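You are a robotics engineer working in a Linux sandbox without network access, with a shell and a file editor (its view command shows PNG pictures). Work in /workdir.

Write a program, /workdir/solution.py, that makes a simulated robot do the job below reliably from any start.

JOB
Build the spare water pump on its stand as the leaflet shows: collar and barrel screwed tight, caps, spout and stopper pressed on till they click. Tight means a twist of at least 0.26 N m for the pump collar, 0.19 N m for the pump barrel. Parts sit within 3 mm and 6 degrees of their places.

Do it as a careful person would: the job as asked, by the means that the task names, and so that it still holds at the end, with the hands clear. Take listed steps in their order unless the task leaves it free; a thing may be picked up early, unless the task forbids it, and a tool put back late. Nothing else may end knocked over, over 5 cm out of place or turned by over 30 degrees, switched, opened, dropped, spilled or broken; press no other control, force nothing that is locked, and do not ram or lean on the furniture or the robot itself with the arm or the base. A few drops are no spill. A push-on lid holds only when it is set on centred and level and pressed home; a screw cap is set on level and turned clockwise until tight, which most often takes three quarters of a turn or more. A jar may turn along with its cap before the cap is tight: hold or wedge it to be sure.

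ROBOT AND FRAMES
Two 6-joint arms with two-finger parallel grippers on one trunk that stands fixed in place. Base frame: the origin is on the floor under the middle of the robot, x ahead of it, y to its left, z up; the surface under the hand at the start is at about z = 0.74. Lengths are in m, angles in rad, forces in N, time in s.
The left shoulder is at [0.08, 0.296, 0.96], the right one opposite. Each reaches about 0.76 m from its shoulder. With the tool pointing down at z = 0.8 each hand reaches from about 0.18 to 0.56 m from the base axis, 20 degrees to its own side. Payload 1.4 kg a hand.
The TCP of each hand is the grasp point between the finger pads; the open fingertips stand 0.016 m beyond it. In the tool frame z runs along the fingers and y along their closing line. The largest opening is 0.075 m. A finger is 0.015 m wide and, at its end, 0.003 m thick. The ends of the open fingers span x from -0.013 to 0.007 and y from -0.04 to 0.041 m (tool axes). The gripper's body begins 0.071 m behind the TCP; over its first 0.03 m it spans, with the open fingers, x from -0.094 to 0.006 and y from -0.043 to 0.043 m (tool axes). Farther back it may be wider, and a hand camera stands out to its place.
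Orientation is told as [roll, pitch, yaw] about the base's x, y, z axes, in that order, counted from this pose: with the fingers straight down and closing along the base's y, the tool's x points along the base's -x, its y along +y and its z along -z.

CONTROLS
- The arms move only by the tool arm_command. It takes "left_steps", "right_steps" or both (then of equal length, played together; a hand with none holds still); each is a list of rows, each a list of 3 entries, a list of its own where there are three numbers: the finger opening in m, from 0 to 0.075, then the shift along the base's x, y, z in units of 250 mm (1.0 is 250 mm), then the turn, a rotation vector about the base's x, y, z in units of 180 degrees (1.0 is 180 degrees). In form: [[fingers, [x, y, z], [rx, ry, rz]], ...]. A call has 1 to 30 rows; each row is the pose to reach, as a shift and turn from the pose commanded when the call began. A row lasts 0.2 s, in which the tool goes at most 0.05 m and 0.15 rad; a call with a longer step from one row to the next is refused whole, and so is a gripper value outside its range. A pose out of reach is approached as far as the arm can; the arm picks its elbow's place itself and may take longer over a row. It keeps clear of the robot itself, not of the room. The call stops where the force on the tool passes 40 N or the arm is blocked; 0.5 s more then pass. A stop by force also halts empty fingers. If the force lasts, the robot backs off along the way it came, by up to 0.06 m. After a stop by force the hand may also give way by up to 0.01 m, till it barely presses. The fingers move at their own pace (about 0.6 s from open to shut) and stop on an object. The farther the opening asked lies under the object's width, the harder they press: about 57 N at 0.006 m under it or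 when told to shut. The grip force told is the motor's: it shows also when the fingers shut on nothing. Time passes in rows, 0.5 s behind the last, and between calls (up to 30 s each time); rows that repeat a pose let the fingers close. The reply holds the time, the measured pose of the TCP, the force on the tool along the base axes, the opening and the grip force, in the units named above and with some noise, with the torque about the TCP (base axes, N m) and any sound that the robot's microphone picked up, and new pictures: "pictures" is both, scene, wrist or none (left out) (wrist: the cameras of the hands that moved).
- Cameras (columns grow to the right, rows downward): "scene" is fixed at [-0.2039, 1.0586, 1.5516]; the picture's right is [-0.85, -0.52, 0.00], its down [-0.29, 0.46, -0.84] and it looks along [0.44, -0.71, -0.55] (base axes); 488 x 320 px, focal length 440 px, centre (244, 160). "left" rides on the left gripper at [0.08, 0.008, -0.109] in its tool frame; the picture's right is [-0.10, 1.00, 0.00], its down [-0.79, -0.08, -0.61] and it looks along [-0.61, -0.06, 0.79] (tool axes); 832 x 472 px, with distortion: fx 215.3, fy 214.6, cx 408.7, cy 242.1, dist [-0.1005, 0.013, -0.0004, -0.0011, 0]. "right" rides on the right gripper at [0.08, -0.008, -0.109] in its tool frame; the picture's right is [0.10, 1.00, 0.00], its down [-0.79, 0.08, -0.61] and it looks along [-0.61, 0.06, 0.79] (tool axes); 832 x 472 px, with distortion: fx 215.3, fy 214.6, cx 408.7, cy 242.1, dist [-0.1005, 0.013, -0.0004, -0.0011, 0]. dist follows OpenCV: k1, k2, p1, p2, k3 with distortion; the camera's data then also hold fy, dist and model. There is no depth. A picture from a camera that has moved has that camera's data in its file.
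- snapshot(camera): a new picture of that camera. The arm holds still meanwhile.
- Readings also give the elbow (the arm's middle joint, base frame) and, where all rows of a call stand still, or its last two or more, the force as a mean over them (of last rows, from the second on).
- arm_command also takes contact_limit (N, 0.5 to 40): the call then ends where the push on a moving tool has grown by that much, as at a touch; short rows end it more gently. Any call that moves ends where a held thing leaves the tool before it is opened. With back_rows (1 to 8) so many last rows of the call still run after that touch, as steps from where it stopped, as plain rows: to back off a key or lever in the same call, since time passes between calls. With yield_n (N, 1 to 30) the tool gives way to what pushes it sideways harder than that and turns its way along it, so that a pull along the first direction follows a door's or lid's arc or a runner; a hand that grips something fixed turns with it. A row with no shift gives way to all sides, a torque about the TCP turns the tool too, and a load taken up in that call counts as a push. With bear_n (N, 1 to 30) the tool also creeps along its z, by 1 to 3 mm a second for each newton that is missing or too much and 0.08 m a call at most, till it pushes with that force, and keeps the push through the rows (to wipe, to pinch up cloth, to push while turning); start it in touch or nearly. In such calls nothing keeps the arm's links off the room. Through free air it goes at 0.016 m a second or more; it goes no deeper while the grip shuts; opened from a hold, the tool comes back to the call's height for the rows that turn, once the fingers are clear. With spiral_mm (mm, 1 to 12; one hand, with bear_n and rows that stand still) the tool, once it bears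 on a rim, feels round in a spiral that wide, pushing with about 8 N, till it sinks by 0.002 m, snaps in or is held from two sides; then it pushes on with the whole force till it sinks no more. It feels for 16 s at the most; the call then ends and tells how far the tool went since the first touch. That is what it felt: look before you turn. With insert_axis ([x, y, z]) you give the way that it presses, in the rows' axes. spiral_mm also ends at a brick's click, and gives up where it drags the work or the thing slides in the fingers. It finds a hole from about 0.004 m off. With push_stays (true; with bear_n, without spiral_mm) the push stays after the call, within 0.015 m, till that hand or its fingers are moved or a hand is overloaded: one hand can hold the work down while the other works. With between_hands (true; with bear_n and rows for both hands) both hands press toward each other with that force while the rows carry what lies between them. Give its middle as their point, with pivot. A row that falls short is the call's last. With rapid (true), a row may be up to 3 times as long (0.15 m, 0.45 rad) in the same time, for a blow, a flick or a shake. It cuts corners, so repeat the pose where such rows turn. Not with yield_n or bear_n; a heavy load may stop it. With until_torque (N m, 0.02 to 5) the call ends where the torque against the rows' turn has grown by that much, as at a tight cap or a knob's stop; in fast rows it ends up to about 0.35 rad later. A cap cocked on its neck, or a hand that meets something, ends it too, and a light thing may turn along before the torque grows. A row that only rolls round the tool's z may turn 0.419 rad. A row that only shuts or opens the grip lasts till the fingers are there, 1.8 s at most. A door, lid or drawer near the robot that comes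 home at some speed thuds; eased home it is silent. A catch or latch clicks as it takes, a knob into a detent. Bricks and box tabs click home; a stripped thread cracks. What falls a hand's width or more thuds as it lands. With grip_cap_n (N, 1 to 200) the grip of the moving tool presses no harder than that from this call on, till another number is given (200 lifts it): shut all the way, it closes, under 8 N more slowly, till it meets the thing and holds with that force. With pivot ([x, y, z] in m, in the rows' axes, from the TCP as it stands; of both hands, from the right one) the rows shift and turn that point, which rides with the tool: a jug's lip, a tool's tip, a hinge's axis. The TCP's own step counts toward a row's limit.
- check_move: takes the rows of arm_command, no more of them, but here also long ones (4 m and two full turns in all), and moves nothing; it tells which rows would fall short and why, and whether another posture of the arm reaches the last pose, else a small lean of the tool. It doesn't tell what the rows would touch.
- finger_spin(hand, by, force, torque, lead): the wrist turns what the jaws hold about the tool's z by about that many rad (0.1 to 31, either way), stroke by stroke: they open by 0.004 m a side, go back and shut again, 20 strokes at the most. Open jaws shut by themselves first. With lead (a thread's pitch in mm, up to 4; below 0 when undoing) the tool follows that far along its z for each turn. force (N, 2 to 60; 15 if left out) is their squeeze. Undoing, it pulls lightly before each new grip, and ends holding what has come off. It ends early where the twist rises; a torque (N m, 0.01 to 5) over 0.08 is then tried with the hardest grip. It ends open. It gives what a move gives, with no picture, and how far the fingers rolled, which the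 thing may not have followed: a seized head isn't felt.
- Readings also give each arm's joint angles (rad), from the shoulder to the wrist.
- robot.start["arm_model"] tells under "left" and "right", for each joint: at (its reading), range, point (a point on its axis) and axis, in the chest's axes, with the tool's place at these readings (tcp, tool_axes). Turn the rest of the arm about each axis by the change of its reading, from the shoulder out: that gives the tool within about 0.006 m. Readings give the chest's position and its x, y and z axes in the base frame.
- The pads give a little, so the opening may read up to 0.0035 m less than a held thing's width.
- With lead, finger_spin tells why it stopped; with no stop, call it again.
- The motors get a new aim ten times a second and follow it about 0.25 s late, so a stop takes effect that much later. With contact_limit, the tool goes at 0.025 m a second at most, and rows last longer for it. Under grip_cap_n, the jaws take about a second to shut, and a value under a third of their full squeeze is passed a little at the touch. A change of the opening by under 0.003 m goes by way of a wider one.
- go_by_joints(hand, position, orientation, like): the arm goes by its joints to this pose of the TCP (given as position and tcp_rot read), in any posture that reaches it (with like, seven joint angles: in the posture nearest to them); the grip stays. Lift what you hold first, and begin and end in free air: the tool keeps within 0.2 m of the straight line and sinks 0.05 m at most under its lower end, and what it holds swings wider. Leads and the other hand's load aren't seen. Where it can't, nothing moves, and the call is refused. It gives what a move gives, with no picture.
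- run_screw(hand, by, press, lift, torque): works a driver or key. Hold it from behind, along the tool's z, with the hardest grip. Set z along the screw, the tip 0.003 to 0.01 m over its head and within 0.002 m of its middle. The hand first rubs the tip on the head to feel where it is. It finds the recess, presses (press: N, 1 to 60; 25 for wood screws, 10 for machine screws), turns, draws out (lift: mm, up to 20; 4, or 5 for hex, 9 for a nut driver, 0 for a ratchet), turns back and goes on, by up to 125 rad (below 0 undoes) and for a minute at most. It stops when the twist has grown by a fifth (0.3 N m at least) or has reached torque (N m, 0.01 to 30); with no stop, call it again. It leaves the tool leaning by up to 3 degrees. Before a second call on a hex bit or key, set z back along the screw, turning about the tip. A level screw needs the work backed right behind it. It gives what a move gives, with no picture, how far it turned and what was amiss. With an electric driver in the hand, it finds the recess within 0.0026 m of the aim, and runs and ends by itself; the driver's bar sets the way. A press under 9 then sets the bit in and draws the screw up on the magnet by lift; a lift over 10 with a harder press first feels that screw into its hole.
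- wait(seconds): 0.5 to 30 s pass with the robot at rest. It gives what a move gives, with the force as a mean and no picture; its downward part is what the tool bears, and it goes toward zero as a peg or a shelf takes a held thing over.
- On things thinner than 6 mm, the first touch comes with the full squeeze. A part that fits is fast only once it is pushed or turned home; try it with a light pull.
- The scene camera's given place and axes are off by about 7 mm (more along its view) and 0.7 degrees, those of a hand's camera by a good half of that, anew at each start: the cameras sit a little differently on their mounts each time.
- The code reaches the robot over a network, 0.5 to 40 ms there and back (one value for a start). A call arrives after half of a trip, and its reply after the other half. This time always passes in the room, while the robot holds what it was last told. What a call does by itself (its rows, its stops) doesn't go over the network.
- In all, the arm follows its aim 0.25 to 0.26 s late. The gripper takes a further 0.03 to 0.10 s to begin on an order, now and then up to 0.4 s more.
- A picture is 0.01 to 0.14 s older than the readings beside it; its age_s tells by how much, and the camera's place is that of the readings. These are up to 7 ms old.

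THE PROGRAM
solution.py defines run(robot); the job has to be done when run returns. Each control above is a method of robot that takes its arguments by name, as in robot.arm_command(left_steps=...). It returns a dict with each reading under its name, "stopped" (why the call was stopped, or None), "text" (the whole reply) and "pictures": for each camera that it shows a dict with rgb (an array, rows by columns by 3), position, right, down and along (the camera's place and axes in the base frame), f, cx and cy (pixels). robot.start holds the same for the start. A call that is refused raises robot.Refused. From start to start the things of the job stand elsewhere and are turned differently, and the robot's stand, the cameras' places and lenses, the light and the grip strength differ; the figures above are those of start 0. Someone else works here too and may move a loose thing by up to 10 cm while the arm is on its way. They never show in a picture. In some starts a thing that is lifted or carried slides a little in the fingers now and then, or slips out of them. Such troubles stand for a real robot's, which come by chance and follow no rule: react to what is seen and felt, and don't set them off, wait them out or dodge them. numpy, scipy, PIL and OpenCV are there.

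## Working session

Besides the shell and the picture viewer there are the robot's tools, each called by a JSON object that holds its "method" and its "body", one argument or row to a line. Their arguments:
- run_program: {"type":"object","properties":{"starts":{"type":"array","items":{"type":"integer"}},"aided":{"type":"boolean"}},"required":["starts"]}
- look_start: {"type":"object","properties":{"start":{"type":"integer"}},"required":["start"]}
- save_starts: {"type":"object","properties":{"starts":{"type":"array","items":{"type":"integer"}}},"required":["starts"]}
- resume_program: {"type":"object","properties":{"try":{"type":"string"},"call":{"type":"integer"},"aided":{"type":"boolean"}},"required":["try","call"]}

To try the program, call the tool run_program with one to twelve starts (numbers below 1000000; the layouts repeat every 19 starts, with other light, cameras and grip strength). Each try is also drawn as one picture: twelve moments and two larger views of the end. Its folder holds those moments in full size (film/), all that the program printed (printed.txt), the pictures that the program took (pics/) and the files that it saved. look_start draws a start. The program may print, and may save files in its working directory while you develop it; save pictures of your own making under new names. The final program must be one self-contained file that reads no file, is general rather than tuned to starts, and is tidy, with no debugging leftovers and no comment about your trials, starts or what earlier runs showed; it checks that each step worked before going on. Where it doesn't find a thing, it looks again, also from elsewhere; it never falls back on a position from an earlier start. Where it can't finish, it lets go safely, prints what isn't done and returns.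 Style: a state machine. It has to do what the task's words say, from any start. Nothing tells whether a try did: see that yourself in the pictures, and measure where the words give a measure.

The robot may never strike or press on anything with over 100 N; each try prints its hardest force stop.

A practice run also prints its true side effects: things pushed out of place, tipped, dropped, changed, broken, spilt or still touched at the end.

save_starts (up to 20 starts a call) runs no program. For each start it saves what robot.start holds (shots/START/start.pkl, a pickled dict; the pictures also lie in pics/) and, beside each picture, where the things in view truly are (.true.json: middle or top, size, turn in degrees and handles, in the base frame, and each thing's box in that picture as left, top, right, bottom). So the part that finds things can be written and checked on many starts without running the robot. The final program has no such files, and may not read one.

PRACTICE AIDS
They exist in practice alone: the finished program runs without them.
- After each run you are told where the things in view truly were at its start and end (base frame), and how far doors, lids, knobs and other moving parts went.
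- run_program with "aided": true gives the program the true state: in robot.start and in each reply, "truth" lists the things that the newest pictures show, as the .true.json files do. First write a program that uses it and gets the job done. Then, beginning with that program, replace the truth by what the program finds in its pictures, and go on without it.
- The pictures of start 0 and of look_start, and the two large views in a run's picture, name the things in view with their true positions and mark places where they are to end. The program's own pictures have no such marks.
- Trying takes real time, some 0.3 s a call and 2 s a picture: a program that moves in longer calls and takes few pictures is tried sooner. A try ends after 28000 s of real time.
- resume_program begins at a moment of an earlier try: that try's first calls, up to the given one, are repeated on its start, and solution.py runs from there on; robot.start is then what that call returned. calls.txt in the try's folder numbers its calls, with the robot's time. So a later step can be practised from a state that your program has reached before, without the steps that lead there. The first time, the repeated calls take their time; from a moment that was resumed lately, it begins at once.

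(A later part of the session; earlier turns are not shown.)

View /workdir/v/a.png

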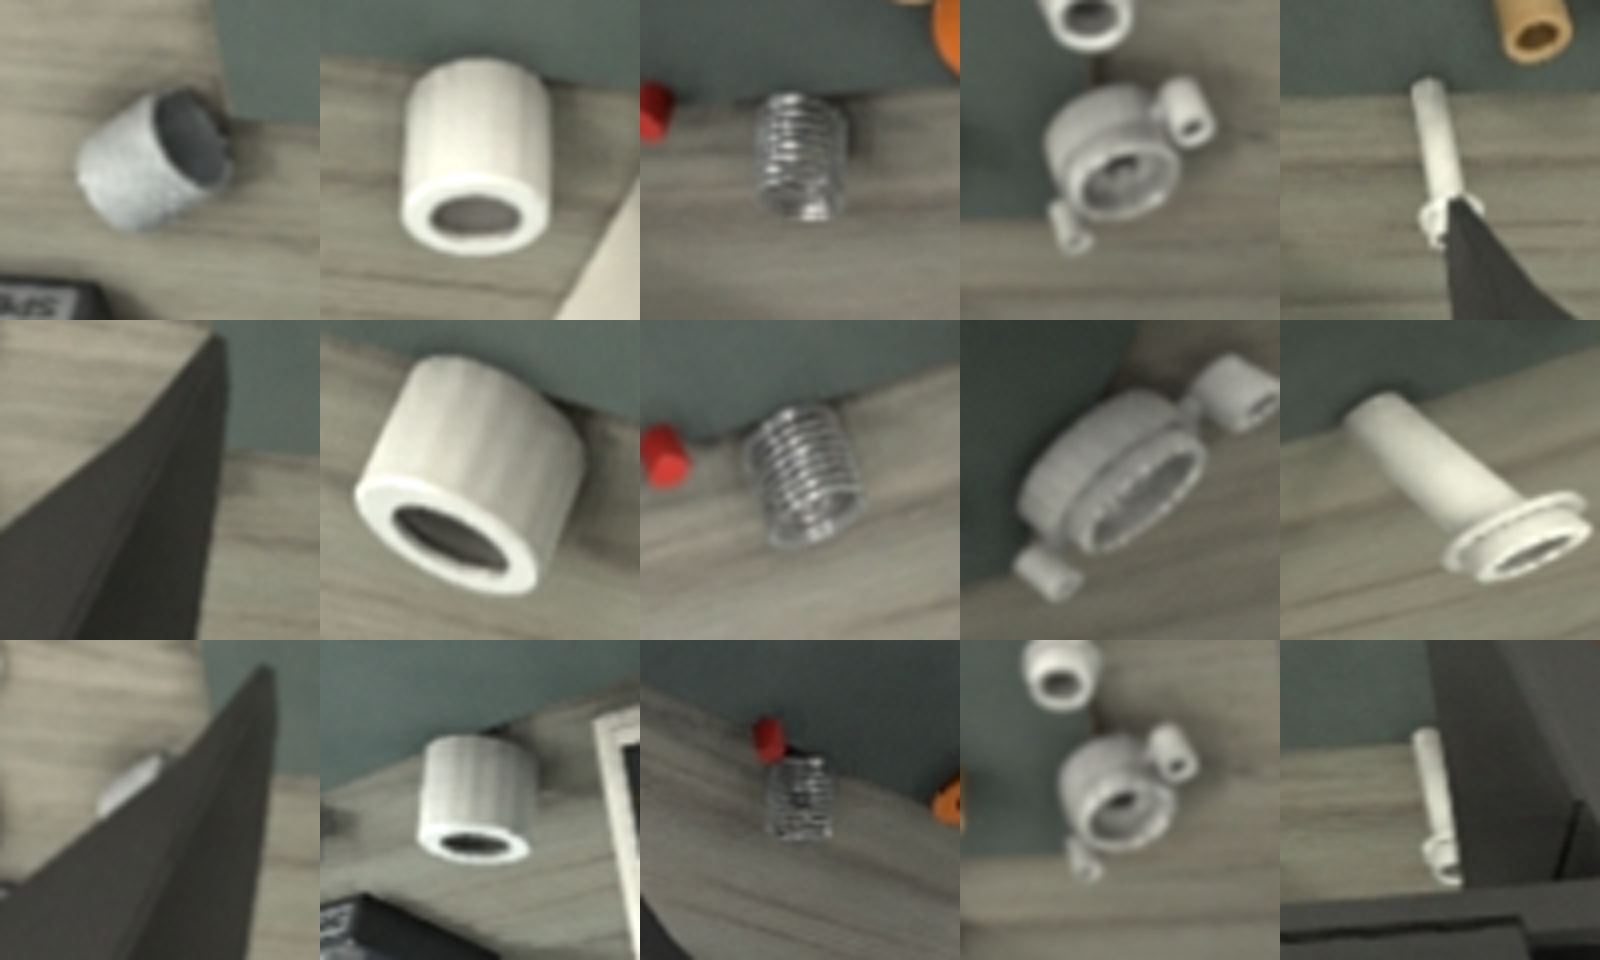

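```bash
cd /workdir; wc -l src/* dev/*.py; cat src/10_geometry.py src/20_parts.py
```

```text
  197 src/10_geometry.py
   50 src/20_parts.py
  283 src/30_vision.py
  107 src/40_arm.py
  130 src/50_hand.py
   23 dev/basic.py
   51 dev/cal1.py
   47 dev/cal2.py
   41 dev/cal3.py
   18 dev/cam.py
  115 dev/fitter.py
   23 dev/id1.py
   15 dev/id2.py
   36 dev/kin.py
  150 dev/lab.py
   17 dev/plot.py
   34 dev/shapefit.py
   34 dev/shapes.py
   21 dev/t1.py
    3 dev/t10.py
   21 dev/t11.py
   10 dev/t12.py
   21 dev/t13.py
   29 dev/t14.py
    9 dev/t15.py
   11 dev/t2.py
   34 dev/t3.py
   13 dev/t4.py
   11 dev/t5.py
   20 dev/t6.py
   26 dev/t7.py
   41 dev/t8.py
   11 dev/t9.py
    7 dev/truth.py
 1659 total
import os

for _name in ("OMP_NUM_THREADS", "OPENBLAS_NUM_THREADS"):
    os.environ.setdefault(_name, "1")

import cv2
import numpy as np
from scipy.spatial import ConvexHull

MM = 0.001
DEG = np.pi / 180
UP = np.array([0.0, 0.0, 1.0])


# ---------------------------------------------------------------- poses

def turn(w):
    return cv2.Rodrigues(np.asarray(w, float))[0]


def rotvec(R):
    w = np.array([R[2, 1] - R[1, 2], R[0, 2] - R[2, 0], R[1, 0] - R[0, 1]]) / 2
    sine, cosine = np.linalg.norm(w), (np.trace(R) - 1) / 2
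    if cosine < -0.99:
        return cv2.Rodrigues(np.ascontiguousarray(R))[0].ravel()
    return w * np.arctan2(sine, cosine) / max(sine, 1e-12)


def pose(R=None, t=(0, 0, 0)):
    T = np.eye(4)
    if R is not None:
        T[:3, :3] = R
    T[:3, 3] = t
    return T


def shift(x=0.0, y=0.0, z=0.0):
    return pose(t=(x, y, z))


def inverse(T):
    return pose(T[:3, :3].T, -T[:3, :3].T @ T[:3, 3])


def carry(T, points):
    return np.asarray(points, float) @ T[:3, :3].T + T[:3, 3]


def about(point, w):
    """The motion that turns by the rotation vector w about a point."""
    R = turn(w)
    return pose(R, point - R @ point)


def unit(v):
    return v / np.maximum(np.linalg.norm(v, axis=-1, keepdims=True), 1e-12)


def swing(a, b):
    """The shortest rotation vector that takes direction a to direction b."""
    w = np.cross(a, b)
    return unit(w) * np.arctan2(np.linalg.norm(w), np.dot(a, b))


def wrap(angle):
    return (angle + np.pi) % (2 * np.pi) - np.pi


def heading(v):
    return np.arctan2(v[1], v[0])


def tilt(T):
    return np.arccos(np.clip(T[2, 2], -1, 1))


def adjoint(T):
    """Takes a small motion (shift, turn) in the frame T to the base frame."""
    A = np.zeros((6, 6))
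    A[:3, :3] = A[3:, 3:] = T[:3, :3]
    A[:3, 3:] = np.cross(T[:3, 3], T[:3, :3].T).T
    return A


def hand_axes(yaw, pitch=0.0, roll=0.0):
    """Tool axes in the robot's roll, pitch and yaw; a negative pitch points the fingers ahead."""
    return turn([0, 0, yaw]) @ turn([0, pitch, 0]) @ turn([roll, 0, 0]) @ np.diag([-1.0, 1, -1])


# ---------------------------------------------------------------- solids

class Lathe:
    """A turned solid. The profile (r, z in mm) runs outward along the foot, up, and back in."""

    def __init__(self, profile, place=None, rims=True, tint=None):
        self.corners = np.array(profile, float) * MM
        self.sides = np.roll(self.corners, -1, 0) - self.corners
        self.normals = unit(self.sides[:, ::-1] * [1, -1])
        self.place = np.eye(4) if place is None else place
        self.rims, self.tint = rims, tint
        r, z = self.corners.T
        self.hull = carry(self.place, [(x * r.max(), y * r.max(), h) for x in (-1, 1) for y in (-1, 1)
                                       for h in (z.min(), z.max())])

    def contour(self, eye, step):
        """Points, tangents and outward directions of the edges seen from eye, unhidden or not."""
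        eye = carry(inverse(self.place), eye)
        reach, bearing = np.hypot(eye[0], eye[1]) + 1e-9, heading(eye)
        found = [np.zeros((0, 7))]
        for i, (r, z) in enumerate(self.corners):
            before, after = self.normals[i - 1], self.normals[i]
            bend = np.arctan2(before[0] * after[1] - before[1] * after[0], before @ after)
            if self.rims and r > 0.1 * MM and bend > 0.05:
                a = np.linspace(0, 2 * np.pi, max(12, int(2 * np.pi * r / step)), endpoint=False)
                seen = [n[0] * (reach * np.cos(a - bearing) - r) + n[1] * (eye[2] - z) > 0
                        for n in (before, after)]
                crease = seen[0] & seen[1] & (bend > 1.2) & (before[0] + after[0] < 0)
                out = before + after
                rows = np.column_stack([a, r + 0 * a, z + 0 * a, 0 * a, 0 * a, out[0] + 0 * a,
                                        np.where(crease, 0, out[1])])
                found.append(rows[(seen[0] != seen[1]) | crease])
            count = int(round(np.linalg.norm(self.sides[i]) / step))
            if after[0] > 0.1 and count:
                cosine = (after[0] * r + after[1] * (z - eye[2])) / (after[0] * reach)
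                if abs(cosine) < 1:
                    line = self.corners[i] + (np.arange(count)[:, None] + 0.5) / count * self.sides[i]
                    for a in (bearing + np.arccos(cosine), bearing - np.arccos(cosine)):
                        found.append(np.column_stack([np.full(count, a), line,
                                                      np.tile([*self.sides[i], *after], (count, 1))]))
        rows = np.vstack(found)
        radial = np.column_stack([np.cos(rows[:, 0]), np.sin(rows[:, 0]), 0 * rows[:, 0]])
        points, along, out = (radial * rows[:, k:k + 1] + UP * rows[:, k + 1:k + 2] for k in (1, 3, 5))
        along = np.where(along.any(1)[:, None], unit(along), np.cross(UP, radial))
        R = self.place[:3, :3]
        return carry(self.place, points), along @ R.T, out @ R.T

    def hit(self, start, way):
        """How far each ray goes before it meets the surface."""
        p, d = carry(inverse(self.place), start), way @ self.place[:3, :3]
        dd, pd, pp = ((u[:, :2] * v[:, :2]).sum(1)[:, None] for u, v in ((d, d), (p, d), (p, p)))
        (r, z), (dr, dz) = self.corners.T, self.sides.T
        with np.errstate(all="ignore"):
            level = (z - p[:, 2:]) / d[:, 2:]
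            radius = np.sqrt(dd * level ** 2 + 2 * pd * level + pp)
            hits = [np.where((dz == 0) & ((radius - r) * (radius - r - dr) < 0), level, np.inf)]
            u, w = r + dr / dz * (p[:, 2:] - z), dr / dz * d[:, 2:]
            a, b = dd - w * w, pd - u * w
            root = np.sqrt(b * b - a * (pp - u * u))
            for t in ((-b - root) / a, (-b + root) / a):
                share = (p[:, 2:] + t * d[:, 2:] - z) / dz
                hits.append(np.where((share > 0) & (share < 1) & (r + dr / 2 > 0), t, np.inf))
        hits = np.hstack(hits)
        return np.where(hits > 0.6 * MM, hits, np.inf).min(1)


class Block:
    """A convex solid given by its corners in mm. If lengthwise, its cuts across z make no outline."""

    def __init__(self, corners, tint=None, spacing=1, lengthwise=False):
        self.hull = np.array(corners, float) * MM
        hull = ConvexHull(self.hull)
        self.planes, self.tint, self.spacing = hull.equations, tint, spacing
        self.edges = [(np.delete(hull.simplices[i], k), i, j) for i, row in enumerate(hull.neighbors)
                      for k, j in enumerate(row) if i < j]
        if lengthwise:
            self.edges = [edge for edge in self.edges if np.ptp(self.hull[edge[0], 2]) or self.hull[edge[0][0], 2] > 0]

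    def contour(self, eye, step):
        seen = self.planes[:, :3] @ eye + self.planes[:, 3] > 0
        found = [np.zeros((0, 9))]
        for ends, i, j in self.edges:
            a, b = self.hull[ends]
            count = int(np.linalg.norm(b - a) / step / self.spacing)
            if seen[i] != seen[j] and count:
                line = a + (np.arange(count)[:, None] + 0.5) / count * (b - a)
                out = self.planes[i, :3] + self.planes[j, :3]
                found.append(np.hstack([line, np.tile([*unit(b - a), *out], (count, 1))]))
        return np.split(np.vstack(found), 3, axis=1)

    def hit(self, start, way):
        outside, rate = start @ self.planes[:, :3].T + self.planes[:, 3], way @ self.planes[:, :3].T
        t = -outside / np.where(np.abs(rate) < 1e-9, 1e-9, rate)
        enter = np.where(rate <= -1e-9, t, 0).max(1)
        leave = np.where(rate > -1e-9, t, np.inf).min(1)
        return np.where(leave > enter + 0.6 * MM, enter, np.inf)


def slab(x, y, height, **options):
    return Block([(i * x, j * y, z) for i in (-1, 1) for j in (-1, 1) for z in (0, height)], **options)


def pipe(path, radius):
    """Short cylinders along a path (mm)."""
    path = np.array(path, float)
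    return [Lathe([(0, 0), (radius, 0), (radius, length), (0, length)],
                  pose(turn(swing(UP, unit(b - a))), a * MM), rims=False)
            for a, b in zip(path, path[1:]) for length in [np.linalg.norm(b - a)]]


# ---------------------------------------------------------------- the kit

LIGHT, DARK, BLUE = (0.33, 0.33, 0.33), (-0.33, -0.33, -0.33), (-0.7, 0.0, 0.8)
SPOUT_SOCKET, VENT_SOCKET = shift(0, -40 * MM, 13.6 * MM), shift(0, 38.4 * MM, 13.6 * MM)


def cup(radius, height, hole=0.0, floor=0.0, chamfer=1.2):
    """A round part with a chamfered top, and a hole that goes down to `floor`."""
    inside = [(hole, height), (hole, floor), (0, floor)] if hole else [(0, height)]
    outside = [(0, 0), (radius, 0), (radius, height - chamfer), (radius - chamfer, height)]
    return [(hole, 0)] + outside[1:] + inside[:1] if hole and not floor else outside + inside


def spout_solids():
    """The spout stands on its plug and points along -y."""
    bend = [(9.7 * np.cos(a), 49 + 9.7 * np.sin(a)) for a in np.linspace(0, np.pi / 2, 4)]
    path = [(0, 0, 27)] + [(0, y - 9.7, z) for y, z in bend] + [(0, -60.6 - y, z) for y, z in bend[::-1]]
    return pipe(path + [(0, -70.3, 44)], 5.1) + [
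        Lathe([(0, 0), (5, 0), (5, 13.3), (8, 13.3), (8, 27), (0, 27)]),
        Lathe([(0, 30.5), (6.5, 30.5), (6.5, 44), (0, 44)], shift(0, -70.3 * MM), tint=BLUE)]


def finger_solids(gap):
    """Both fingers in the tool's frame. Each level is (z, back edge, inner face, outer face)."""
    levels = [(15.9, -5, 0.3, 2.7), (-12, -32.3, 0.7, 7.8), (-36, -59.2, 1.5, 17.5)]
    return [Block([(x, side * (gap / 2 / MM + y), z) for z, back, inner, outer in pair
                   for x, y in ((6, inner), (6, outer), (back, inner), (back + 0.6 * (outer - 2.7), 0.86 * outer))],
                  lengthwise=True)
            for side in (1, -1) for pair in zip(levels, levels[1:])]


SHAPES = {
    "stand": ([Lathe([(19, 11), (24, 11), (24, 63.1), (30.2, 63.1), (30.2, 66.1), (24.1, 66.1), (24.1, 89), (23, 90), (19, 90)]),
               slab(69.6, 59.3, 11, tint=DARK)], (-0.5, 0.1, 0.7)),
    "seal": ([Lathe([(12.7, 0), (18, 0), (18, 8.8), (23.7, 8.8), (23.7, 10.8), (12.7, 10.8)])], (0.8, 0.0, -0.7)),
    "tube": ([Lathe([(0, 0), (7.6, 0), (7.6, 70), (13.6, 70), (13.6, 73.5), (10.6, 73.5), (10.6, 83.5), (7.3, 83.5), (7.3, 74), (0, 74)])], LIGHT),
    "pin": ([Lathe(cup(6.5, 18, chamfer=1.2))], (0.9, -0.5, -0.4)),
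    "spring": ([Lathe(cup(16.3, 34.3, 14.4, chamfer=0.4))], LIGHT),
    "bellows": ([Lathe(cup(20.1, 39.7, chamfer=1.8))], LIGHT),
    "plunger": ([Lathe([(0, 0), (23.5, 0), (23.5, 8.8), (16.8, 8.8), (16.8, 39.2), (16.2, 39.8), (0, 39.8)])], BLUE),
    "collar": ([Lathe([(25, 0), (28.5, 0), (28.5, 19.5), (27.7, 20.3), (23.8, 20.3), (23.8, 28.9), (23.2, 29.5), (20.9, 29.5), (20.9, 19.4), (8.1, 19.4), (8.1, 16.4), (25, 16.4)]),
                Lathe(cup(8.5, 20, 5.4, 2, 0.5), SPOUT_SOCKET), Lathe(cup(6.9, 20, 3.8, 2, 0.5), VENT_SOCKET)], LIGHT),
    "valve cap": ([Lathe(cup(13.4, 22.9, 2.2, 13, 1.0))], (-0.7, 0.9, -0.2)),
    "barrel": ([Lathe([(25, 0), (27.6, 0), (27.6, 48.5), (26.1, 50), (17.4, 50), (17.4, 46.5), (25, 46.5)])], LIGHT),
    "push cap": ([Lathe([(0, 0), (21.5, 0), (21.5, 13), (18, 16.6), (0, 16.6)])], (-0.6, -0.4, 1.0)),
    "spout": (spout_solids(), LIGHT),
    "stopper": ([Lathe([(0, 0), (3.3, 0), (3.3, 8.7), (6.8, 8.7), (6.8, 22.2), (5, 24), (0, 24)])], (0.5, 0.4, -0.9)),
}
```

```bash
cd /workdir; cat src/30_vision.py src/40_arm.py src/50_hand.py
```

```text
# ---------------------------------------------------------------- estimation

class Belief:
    """A Kalman filter over the poses of all frames and the errors of both arms."""

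    def __init__(self):
        self.spread = np.zeros((0, 0))
        self.members = []

    def add(self, member, sigma):
        size = len(self.spread)
        member.belief, member.slot = self, slice(size, size + len(sigma))
        self.members.append(member)
        self.spread = np.pad(self.spread, (0, len(sigma)))
        self.forget(member, sigma)

    def forget(self, member, sigma):
        self.spread[member.slot, :] = self.spread[:, member.slot] = 0
        self.loosen(member, sigma)

    def loosen(self, member, sigma):
        self.spread[member.slot, member.slot] += np.diag(np.square(sigma))

    def fade(self, frame, share, sigma):
        """Keep only a share of what is known about a small pose error that changes as things move."""
        frame.local = pose(turn(share * rotvec(frame.local[:3, :3])), share * frame.local[:3, 3])
        self.spread[frame.slot, :] *= share
        self.spread[:, frame.slot] *= share
        self.loosen(frame, sigma * np.sqrt(1 - share ** 2))

    def nudge(self, step):
        for member in self.members:
            member.nudge(step[member.slot])

    def solve(self, information, pull, moved):
        """The total change of the state, given evidence taken after a change of `moved`."""
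        system = np.eye(len(moved)) + information @ self.spread
        return self.spread @ np.linalg.solve(system, pull + information @ moved)

    def learn(self, information):
        spread = np.linalg.solve(np.eye(len(self.spread)) + self.spread @ information, self.spread)
        self.spread = (spread + spread.T) / 2


def doubt(across, along=None, lean=0.0, spin=0.0):
    """Standard deviations of a frame (mm, degrees): across and along its z, leaning, spinning."""
    along = across if along is None else along
    return np.array([across * MM, across * MM, along * MM, lean * DEG, lean * DEG, spin * DEG])


class Frame:
    """A pose in the belief, relative to a parent frame or to the base."""

    def __init__(self, belief, parent=None, local=None, sigma=np.zeros(6)):
        self.parent, self.local = parent, np.eye(4) if local is None else local
        belief.add(self, sigma)

    def put(self, parent, local, sigma):
        self.parent, self.local = parent, local
        self.belief.forget(self, sigma)

    def attach(self, parent, sigma):
        """Give the frame a new parent without moving it."""
        self.put(parent, inverse(parent.pose()) @ self.pose() if parent else self.pose(), sigma)

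    def nudge(self, step):
        self.local = self.local @ pose(turn(step[3:]), step[:3])

    def pose(self):
        return self.parent.pose() @ self.local if self.parent else self.local

    def place(self):
        return self.pose()[:3, 3]

    def rates(self):
        """How the frame moves in the base frame as the belief's state changes."""
        rates = self.parent.rates() if self.parent else np.zeros((6, len(self.belief.spread)))
        rates[:, self.slot] += adjoint(self.pose())
        return rates


class Body(Frame):
    """A frame with a shape and a colour."""

    def __init__(self, belief, name, solids, tint, parent=None):
        super().__init__(belief, parent)
        self.name, self.tint, self.known = name, tint, False
        self.shape(solids)

    def shape(self, solids):
        self.solids = solids
        corners = np.vstack([solid.hull for solid in solids])
        self.middle = (corners.min(0) + corners.max(0)) / 2
        self.size = np.linalg.norm(corners - self.middle, axis=1).max()


# ---------------------------------------------------------------- pictures

def camera_pose(picture):
    u, _, v = np.linalg.svd(np.column_stack([picture[key] for key in ("right", "down", "along")]))
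    return pose(u @ v, picture["position"])


class Outline:
    """Visible edge points of a body: in space, in the picture, their normals and colour weights."""

    def __init__(self, points, pixels, normals, tints, total):
        self.points, self.pixels, self.normals, self.tints, self.total = points, pixels, normals, tints, total

    def __len__(self):
        return len(self.points)


class View:
    """One picture and the frame of the camera that took it."""

    MARGIN = 64

    def __init__(self, picture, camera):
        self.image = picture["rgb"].astype(np.float32)
        self.camera = camera
        self.focal = np.array([picture["f"], picture.get("fy", picture["f"])])
        self.centre = np.array([picture["cx"], picture["cy"]])
        self.lens = np.array(picture.get("dist", np.zeros(5)), float)
        self.slopes = {}

    def local_pixels(self, p):
        x, y = (p[..., k] / np.maximum(p[..., 2], MM) for k in (0, 1))
        k1, k2, p1, p2, _ = self.lens
        r2 = x * x + y * y
        k = 1 + k1 * r2 + k2 * r2 * r2
        return np.stack([x * k + 2 * p1 * x * y + p2 * (r2 + 2 * x * x),
                         y * k + p1 * (r2 + 2 * y * y) + 2 * p2 * x * y], -1) * self.focal + self.centre

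    def pixels(self, points):
        return self.local_pixels(carry(inverse(self.camera.pose()), points))

    def covers(self, points, border=5):
        p = carry(inverse(self.camera.pose()), points)
        pixels = self.local_pixels(p)
        inside = ((pixels > border) & (pixels < np.array(self.image.shape[1::-1]) - 1 - border)).all(-1)
        return inside & (p[..., 2] > 0.02) & (np.hypot(p[..., 0], p[..., 1]) < 2.2 * p[..., 2])

    def colours(self, pixels, image=None):
        pixels = pixels.astype(np.float32)
        return cv2.remap(self.image if image is None else image, pixels[..., 0], pixels[..., 1],
                         cv2.INTER_CUBIC, borderMode=cv2.BORDER_REPLICATE)

    def hidden(self, points, bodies):
        """Which points lie behind any of the bodies."""
        way = self.camera.place() - points
        length = np.linalg.norm(way, axis=1)
        way, hidden = unit(way), np.zeros(len(points), bool)
        for body in bodies:
            T = body.pose()
            offset = carry(T, body.middle) - points
            nearest = np.clip((offset * way).sum(1), 0, length)[:, None] * way
            near = (np.linalg.norm(offset - nearest, axis=1) < body.size) & ~hidden
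            if near.any():
                start, ray = carry(inverse(T), points[near]), way[near] @ T[:3, :3]
                hidden[near] = np.min([solid.hit(start, ray) for solid in body.solids], axis=0) < length[near]
        return hidden

    def outline(self, body, others=(), spacing=2.5):
        T, eye = body.pose(), self.camera.place()
        step = spacing * max(np.linalg.norm(carry(T, body.middle) - eye), 0.08) / self.focal[0]
        pieces = [solid.contour(carry(inverse(T), eye), step) for solid in body.solids]
        tints = np.vstack([np.tile(body.tint if solid.tint is None else solid.tint, (len(piece[0]), 1))
                           for solid, piece in zip(body.solids, pieces)])
        points, along, out = (np.vstack(column) @ T[:3, :3].T for column in zip(*pieces))
        points += T[:3, 3]
        keep = ~self.hidden(points, [body])
        total = keep.sum()
        keep &= self.covers(points) & (np.linalg.norm(np.cross(along, unit(eye - points)), axis=1) > 0.25)
        keep[keep] = ~self.hidden(points[keep], [other for other in others if other is not body])
        points, along, out = points[keep], along[keep], out[keep]
        pixels = self.pixels(points)
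        normals = unit(self.pixels(points + 1e-4 * along) - pixels)[:, ::-1] * [1, -1]
        normals *= np.sign(((self.pixels(points + 1e-4 * out) - pixels) * normals).sum(1))[:, None]
        return Outline(points, pixels, normals, tints[keep], total)

    def edges(self, outline, reach):
        """For each outline point the offset (pixels) and strength of the likeliest edge along its normal."""
        steps = np.arange(-reach - 1, reach + 1.01, 0.5)
        across = steps[None, :, None] * outline.normals[:, None]
        sideways = outline.normals[:, ::-1] * [1, -1]
        colours = sum(self.colours((outline.pixels + k * sideways)[:, None] + across) for k in (-1, 0, 1)) / 3
        level = (colours * outline.tints[:, None]).sum(2)
        fall = level[:, :-2] - level[:, 2:]
        fall = np.maximum(fall, -0.15 * fall)
        peak = (fall[:, 1:-1] >= fall[:, :-2]) & (fall[:, 1:-1] >= fall[:, 2:])
        merit = peak * np.sqrt(fall[:, 1:-1]) * np.exp(-0.5 * (steps[2:-2] / (0.8 * reach)) ** 2)
        best, rows = merit.argmax(1) + 1, np.arange(len(outline))
        a, b, c = (fall[rows, best + k] for k in (-1, 0, 1))
        offset = steps[1:-1][best] + np.clip(0.25 * (a - c) / np.minimum(a - 2 * b + c, -1e-6), -0.25, 0.25)
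        return offset, b * (merit.max(1) > 0)

    def slope(self, tint):
        """The direction in which a tint fades, at each pixel; short where there is no clear edge."""
        if tint not in self.slopes:
            level = cv2.GaussianBlur(self.image @ np.float32(tint), (0, 0), 0.8)
            slope = np.dstack([cv2.Sobel(level, -1, 1, 0), cv2.Sobel(level, -1, 0, 1)]) / -8
            slope /= np.sqrt((slope ** 2).sum(2, keepdims=True) + 3.0 ** 2)
            self.slopes[tint] = np.pad(slope, [(self.MARGIN,) * 2] * 2 + [(0, 0)])
        return self.slopes[tint]

    def matches(self, outline, reach):
        """How well the outline fits the picture (up to 1) for each shift of up to `reach` pixels."""
        score = np.zeros((2 * reach + 1,) * 2, np.float32)
        pick = np.unique(np.linspace(0, len(outline) - 1, 150).astype(int))
        for (u, v), normal, tint in zip(np.rint(outline.pixels[pick]).astype(int) + self.MARGIN,
                                        outline.normals[pick].astype(np.float32), outline.tints[pick]):
            window = self.slope(tuple(tint))[v - reach:v + reach + 1, u - reach:u + reach + 1]
            score += np.maximum(window @ normal, 0) ** 3
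        return score / len(pick)

    def levers(self, points, directions):
        """Pixels that each point goes along its direction for a small motion in the base frame."""
        pixels = self.pixels(points)
        gain = np.stack([((self.pixels(points + 1e-6 * axis) - pixels) * directions).sum(1) / 1e-6
                         for axis in np.eye(3)], 1)
        return np.hstack([gain, np.cross(points, gain)])

    def relative_rates(self, body):
        return body.rates() - self.camera.rates()

    def locate(self, body, others, least=0.25):
        """Look for the body's outline as far off as the belief allows, and move the belief there."""
        outline = self.outline(body, others)
        if len(outline) < max(12, 0.2 * outline.total):
            return None
        belief = body.belief
        rates = self.levers(np.tile(outline.points.mean(0), (2, 1)), np.eye(2)) @ self.relative_rates(body)
        spread = rates @ belief.spread @ rates.T + np.eye(2)
        reach = int(min(self.MARGIN, 3.5 * np.sqrt(spread.diagonal().max()) + 1))
        shifts = np.dstack(np.meshgrid(*[np.arange(-reach, reach + 1)] * 2))
        distance = (shifts @ np.linalg.inv(spread) * shifts).sum(2)
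        score = self.matches(outline, reach)
        best = np.unravel_index((score - 0.008 * distance).argmax(), score.shape)
        if score[best] < least:
            return False
        if reach > 6:
            information = rates.T @ rates / 1.5 ** 2
            belief.nudge(belief.solve(information, rates.T @ shifts[best] / 1.5 ** 2, np.zeros(rates.shape[1])))
            belief.learn(information)
        return True

    def evidence(self, body, others, reach):
        """What the edges near the body's outline say: information, pull, and the share that agrees."""
        outline = self.outline(body, others)
        if len(outline) < 8:
            return 0, 0, 0.0
        offset, strength = self.edges(outline, reach)
        weight = np.minimum(strength / 15, 1) ** 2 / (1 + (offset / (0.3 * reach)) ** 2) ** 2 / 0.5 ** 2
        middle = outline.points.mean(0)
        rates = adjoint(pose(t=-middle)) @ self.relative_rates(body)
        levers = np.column_stack([self.levers(outline.points, outline.normals) @ adjoint(pose(t=middle)),
                                  np.ones(len(outline))])
        information, pull = levers.T @ (levers * weight[:, None]), levers.T @ (weight * offset)
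        # No outline is trusted beyond a slight shift, turn and swelling of all its edges.
        blur = 0.15 * np.linalg.norm(middle - self.camera.place()) / self.focal[0]
        slack = np.array([blur] * 3 + [max(0.1 * DEG, blur / body.size)] * 3 + [0.15]) ** 2
        damp = np.linalg.inv(np.eye(7) + information * slack)
        agreed = np.mean((np.abs(offset) < 1) & (strength > 4))
        return rates.T @ (damp @ information)[:6, :6] @ rates, rates.T @ (damp @ pull)[:6], agreed

    def fit(self, bodies, others):
        """Bring the belief in line with the bodies' outlines; tells how much of each agrees."""
        belief = self.camera.belief
        moved, agreed = np.zeros(len(belief.spread)), {}
        for reach in (4, 3, 2.5, 2, 1.5):
            information, pull = np.zeros_like(belief.spread), np.zeros_like(moved)
            for body in bodies:
                more, harder, agreed[body] = self.evidence(body, others, reach)
                if reach > 2 or agreed[body] > 0.35:
                    information, pull = information + more, pull + harder
            total = belief.solve(information, pull, moved)
            belief.nudge(total - moved)
            moved = total
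        belief.learn(information)
        return agreed


# ---------------------------------------------------------------- arms

class Kinematics:
    """Closed-form kinematics of one arm. Joints: base, shoulder, elbow, wrist pitch, wrist yaw, roll."""

    UPPER, FORE, CRANK, WRIST, HAND, OFFSET = 0.264, 0.2523, 0.2402, 0.0741, 0.166, 0.044

    def __init__(self, model, chest):
        self.sign = -model["axis"][0][2]
        self.base = np.array([*model["point"][0][:2], model["point"][1][2]]) + chest
        self.low, self.high = np.delete(np.array(model["range"]), 2, 0).T
        self.low[2] = self.CRANK + 0.1

    def plane(self, base_angle):
        a = -self.sign * base_angle
        out, side = np.array([np.cos(a), np.sin(a), 0]), np.array([-np.sin(a), np.cos(a), 0])
        return side, lambda lean: np.sin(lean) * out + np.cos(lean) * UP

    def chain(self, q):
        """A point on each joint's axis, the axes, and the pose of the tool."""
        side, way = self.plane(q[0])
        shoulder = self.base + 0.02 * way(np.pi / 2)
        elbow = shoulder + self.UPPER * way(q[1])
        wrist = elbow + self.FORE * way(q[1] + q[2] - self.CRANK)
        lean, yaw = q[1] + q[2] + q[3], self.sign * (q[4] - np.pi / 2)
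        knuckle = wrist + self.WRIST * way(lean)
        z = way(lean) * np.cos(yaw) + side * np.sin(yaw)
        x = turn(-self.sign * q[5] * z) @ way(lean + np.pi / 2)
        tool = pose(np.column_stack([x, np.cross(z, x), z]), knuckle + self.HAND * z + self.OFFSET * x)
        axes = [-self.sign * UP, side, side, side, -self.sign * way(lean + np.pi / 2), -self.sign * z]
        return np.array([self.base, shoulder, elbow, wrist, knuckle, knuckle]), np.array(axes), tool

    def forward(self, q):
        return self.chain(q)[2]

    def joints(self, T):
        """Joint angles for a pose of the tool; beyond its reach the arm is stretched toward it."""
        x, z = T[:3, 0], T[:3, 2]
        knuckle = T[:3, 3] - self.HAND * z - self.OFFSET * x - self.base
        base = -self.sign * heading(knuckle)
        side, way = self.plane(base)
        lean = np.arctan2(z @ way(np.pi / 2), z[2]) % (2 * np.pi)
        wrist = knuckle - self.WRIST * way(lean)
        out, up = wrist @ way(np.pi / 2) - 0.02, wrist[2]
        bend = np.arccos(np.clip((out ** 2 + up ** 2 - self.UPPER ** 2 - self.FORE ** 2)
                                 / (2 * self.UPPER * self.FORE), -1, 1))
        shoulder = np.arctan2(out, up) - np.arctan2(self.FORE * np.sin(bend), self.UPPER + self.FORE * np.cos(bend))
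        front = way(lean + np.pi / 2)
        return np.array([base, shoulder, bend + self.CRANK, lean - shoulder - bend - self.CRANK,
                         np.pi / 2 + self.sign * np.arcsin(np.clip(z @ side, -1, 1)),
                         -self.sign * np.arctan2(x @ np.cross(z, front), x @ front)])

    def room(self, T):
        """How far (rad) the nearest joint is from its end at this pose; negative if out of reach."""
        q = self.joints(T)
        return min((q - self.low).min(), (self.high - q).min())


class ArmError:
    """Where the tool truly is for given readings: a skewed mount, joint offsets and sag, all learned."""

    SIGMA = np.array([0.01] * 3 + [0.025] * 2 + [0.02, 0.025, 0.025, 0.05, 0.05, 0.04] + [0.001, 0.002, 0.005, 0.02])
    MASSES = (1.5, 1.0, 0.5, 0.9)

    def __init__(self, belief, kinematics):
        self.kinematics, self.values = kinematics, np.zeros(len(self.SIGMA))
        self.read = self.cached = None
        belief.add(self, self.SIGMA)

    def nudge(self, step):
        self.values, self.cached = self.values + step, None

    def note(self, read):
        self.read, self.cached = read, None

    def correct(self, read):
        """The true pose for a pose as read, and how it moves with each error."""
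        points, axes, tool = self.kinematics.chain(self.kinematics.joints(read))
        weights = [(points[1] + points[2]) / 2, (points[2] + points[3]) / 2, points[4], points[4] + 0.07 * tool[:3, 2]]
        sag = np.array([sum(-9.8 * mass * np.cross(at - points[j], UP) @ axes[j]
                            for mass, at in zip(self.MASSES[j - 1:], weights[j - 1:])) for j in (1, 2, 3, 4)])
        angles = self.values[3:11] + np.r_[0, 0, 0, sag * self.values[11:], 0]
        motion, twists = pose(t=self.values[:3]), []
        for point, axis, angle in zip([points[0], points[0], *points], [*np.eye(3)[:2], *axes], angles):
            moved = motion[:3, :3] @ axis
            twists.append(np.r_[np.cross(carry(motion, point), moved), moved])
            motion = motion @ about(point, axis * angle)
        twists = np.array(twists).T
        return motion @ read, np.hstack([np.eye(6)[:, :3], twists, twists[:, 3:7] * sag])

    def reading_for(self, true):
        read = true
        for _ in range(5):
            read = read @ inverse(self.correct(read)[0]) @ true
        return read

    def pose(self):
        self.cached = self.cached or self.correct(self.read)
        return self.cached[0]

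    def rates(self):
        self.pose()
        rates = np.zeros((6, len(self.belief.spread)))
        rates[:, self.slot] = self.cached[1]
        return rates


class Arm:
    """One arm: its frames in the belief, and its moves. Poses given to it are true poses of the tool."""

    OPEN = 0.075
    SHAKE = np.array([0.006, 0.02, -0.02, 0.018, 0.016, 0.012])

    def __init__(self, cell, side):
        start = cell.robot.start
        self.cell, self.side, self.opening = cell, side, self.OPEN
        self.kinematics = Kinematics(start["arm_model"][side], start["chest position"])
        self.error = ArmError(cell.belief, self.kinematics)
        self.tool = Frame(cell.belief, self.error)
        self.read, self.gap = np.eye(4), self.OPEN
        self.fingers = Body(cell.belief, side + " fingers", finger_solids(self.gap), DARK, self.tool)
        self.note(start)
        self.aim, self.lag = self.read, np.zeros(6)
        self.mount = inverse(self.read) @ camera_pose(start["pictures"][side])
        self.camera = Frame(cell.belief, self.tool, self.mount, doubt(3, 3, 0.35, 0.35))

    def note(self, reply):
        roll, pitch, yaw = reply[self.side + "_tcp_rot"]
        self.moved_to(pose(hand_axes(yaw, pitch, roll), reply[self.side + "_position"]))
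        self.gap = reply[self.side + "_finger_gap"]
        self.fingers.shape(finger_solids(self.gap))
        self.force = np.array(reply[self.side + "_contact_force"])
        self.torque = np.array(reply[self.side + "_wrist_torque"])

    def moved_to(self, read):
        change = inverse(self.read) @ read
        moved = np.linalg.norm(change[:3, 3]) / 0.1 + np.linalg.norm(rotvec(change[:3, :3])) / 0.5
        self.read = read
        self.error.note(read)
        if moved > 0.01:
            self.cell.belief.fade(self.tool, np.exp(-moved), doubt(0.6, 0.6, 0.1, 0.15))

    def pose(self):
        return self.tool.pose()

    def reading_for(self, true):
        return self.error.reading_for(true @ inverse(self.tool.local))

    def call(self, aims, **options):
        """Send the arm through poses as its motors read them."""
        rows = [[self.opening, list((T[:3, 3] - self.aim[:3, 3]) / 0.25),
                 list(rotvec(T[:3, :3] @ self.aim[:3, :3].T) / np.pi)] for T in aims]
        reply = self.cell.note(self.cell.robot.arm_command(**{self.side + "_steps": rows}, **options))
        reply["cut"] = bool(reply["stopped"]) or "out of reach" in reply["text"]
        self.aim = self.read if reply["cut"] else aims[-1]
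        return reply

    def route(self, start, goal, stride=0.045):
        """Rows that swing round the arm's base from one pose to another."""
        base, q = self.kinematics.base, [self.kinematics.joints(T) for T in (start, goal)]
        polar = [np.array([heading(p), np.hypot(p[0], p[1]), p[2]]) for T in (start, goal) for p in [T[:3, 3] - base]]

        def between(share):
            bearing, radius, height = polar[0] + share * (polar[1] - polar[0])
            return pose(self.kinematics.forward(q[0] + share * (q[1] - q[0]))[:3, :3],
                        base + [radius * np.cos(bearing), radius * np.sin(bearing), height])

        fine = [between(share) for share in np.linspace(0, 1, 9)]
        count = max(max(np.linalg.norm(step[:3, 3]) / stride, np.linalg.norm(rotvec(step[:3, :3])) / 0.135)
                    for a, b in zip(fine, fine[1:]) for step in [inverse(a) @ b])
        return [between(share) for share in np.linspace(0, 1, int(8 * count) + 2)[1:-1]] + [goal]

    def line(self, start, goal, stride=0.045, twist=0.135):
        step, spin = goal[:3, 3] - start[:3, 3], rotvec(goal[:3, :3] @ start[:3, :3].T)
        count = int(max(np.linalg.norm(step) / stride, np.linalg.norm(spin) / twist)) + 1
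        return [pose(turn(spin * k / count) @ start[:3, :3], start[:3, 3] + step * k / count)
                for k in range(1, count + 1)]

    def follow(self, aims, **options):
        aims = [T for a, b in zip([self.aim] + aims, aims) for T in self.line(a, b, 0.048, 0.145)]
        for first in range(0, len(aims), 20):
            reply = self.call(aims[first:first + 20], **options)
            if reply["cut"]:
                break
        return reply

    def travel(self, *goals):
        aims = [self.aim]
        for goal in goals:
            aims += self.route(aims[-1], self.reading_for(goal))
        return self.follow(aims[1:])

    def shaken(self, aim, strength=1.0):
        """Rows that rock all joints about a pose, ever less, so that friction leaves them in the middle."""
        q = self.kinematics.joints(aim)
        return [self.kinematics.forward(q + strength * self.SHAKE * (-1) ** (i // 2) * (1 - i // 2 / 6))
                for i in range(12)] + [aim]

    def settle(self, goal, within=0.6 * MM, tries=3):
        for _ in range(tries):
            wanted = self.reading_for(goal)
            aim = pose(turn(self.lag[3:]) @ wanted[:3, :3], wanted[:3, 3] + self.lag[:3])
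            self.follow(self.line(self.aim, aim, 0.02)[:-1] + self.shaken(aim))
            lag = np.r_[aim[:3, 3] - self.read[:3, 3], rotvec(aim[:3, :3] @ self.read[:3, :3].T)]
            self.lag = self.lag + 0.7 * (lag - self.lag)
            miss = wanted[:3, 3] - self.read[:3, 3]
            if np.linalg.norm(miss * [1, 1, 0.4]) < within:
                return True
        return False

    def grip(self, opening, rows=4, **options):
        self.opening = opening
        return self.call([self.aim] * rows, **options)

    def look(self):
        return self.view(self.cell.note(self.cell.robot.snapshot(camera=self.side)))

    def view(self, reply):
        picture = reply["pictures"][self.side]
        self.moved_to(camera_pose(picture) @ inverse(self.mount))
        return View(picture, self.camera)


class Cell:
    def __init__(self, robot):
        self.robot, self.belief = robot, Belief()
        self.arms = {side: Arm(self, side) for side in ("left", "right")}
        self.parts = {name: Body(self.belief, name, solids, tint) for name, (solids, tint) in SHAPES.items()}

    def note(self, reply):
        for arm in self.arms.values():
            if arm.side + "_position" in reply:
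                arm.note(reply)
        self.reply = reply
        return reply
```

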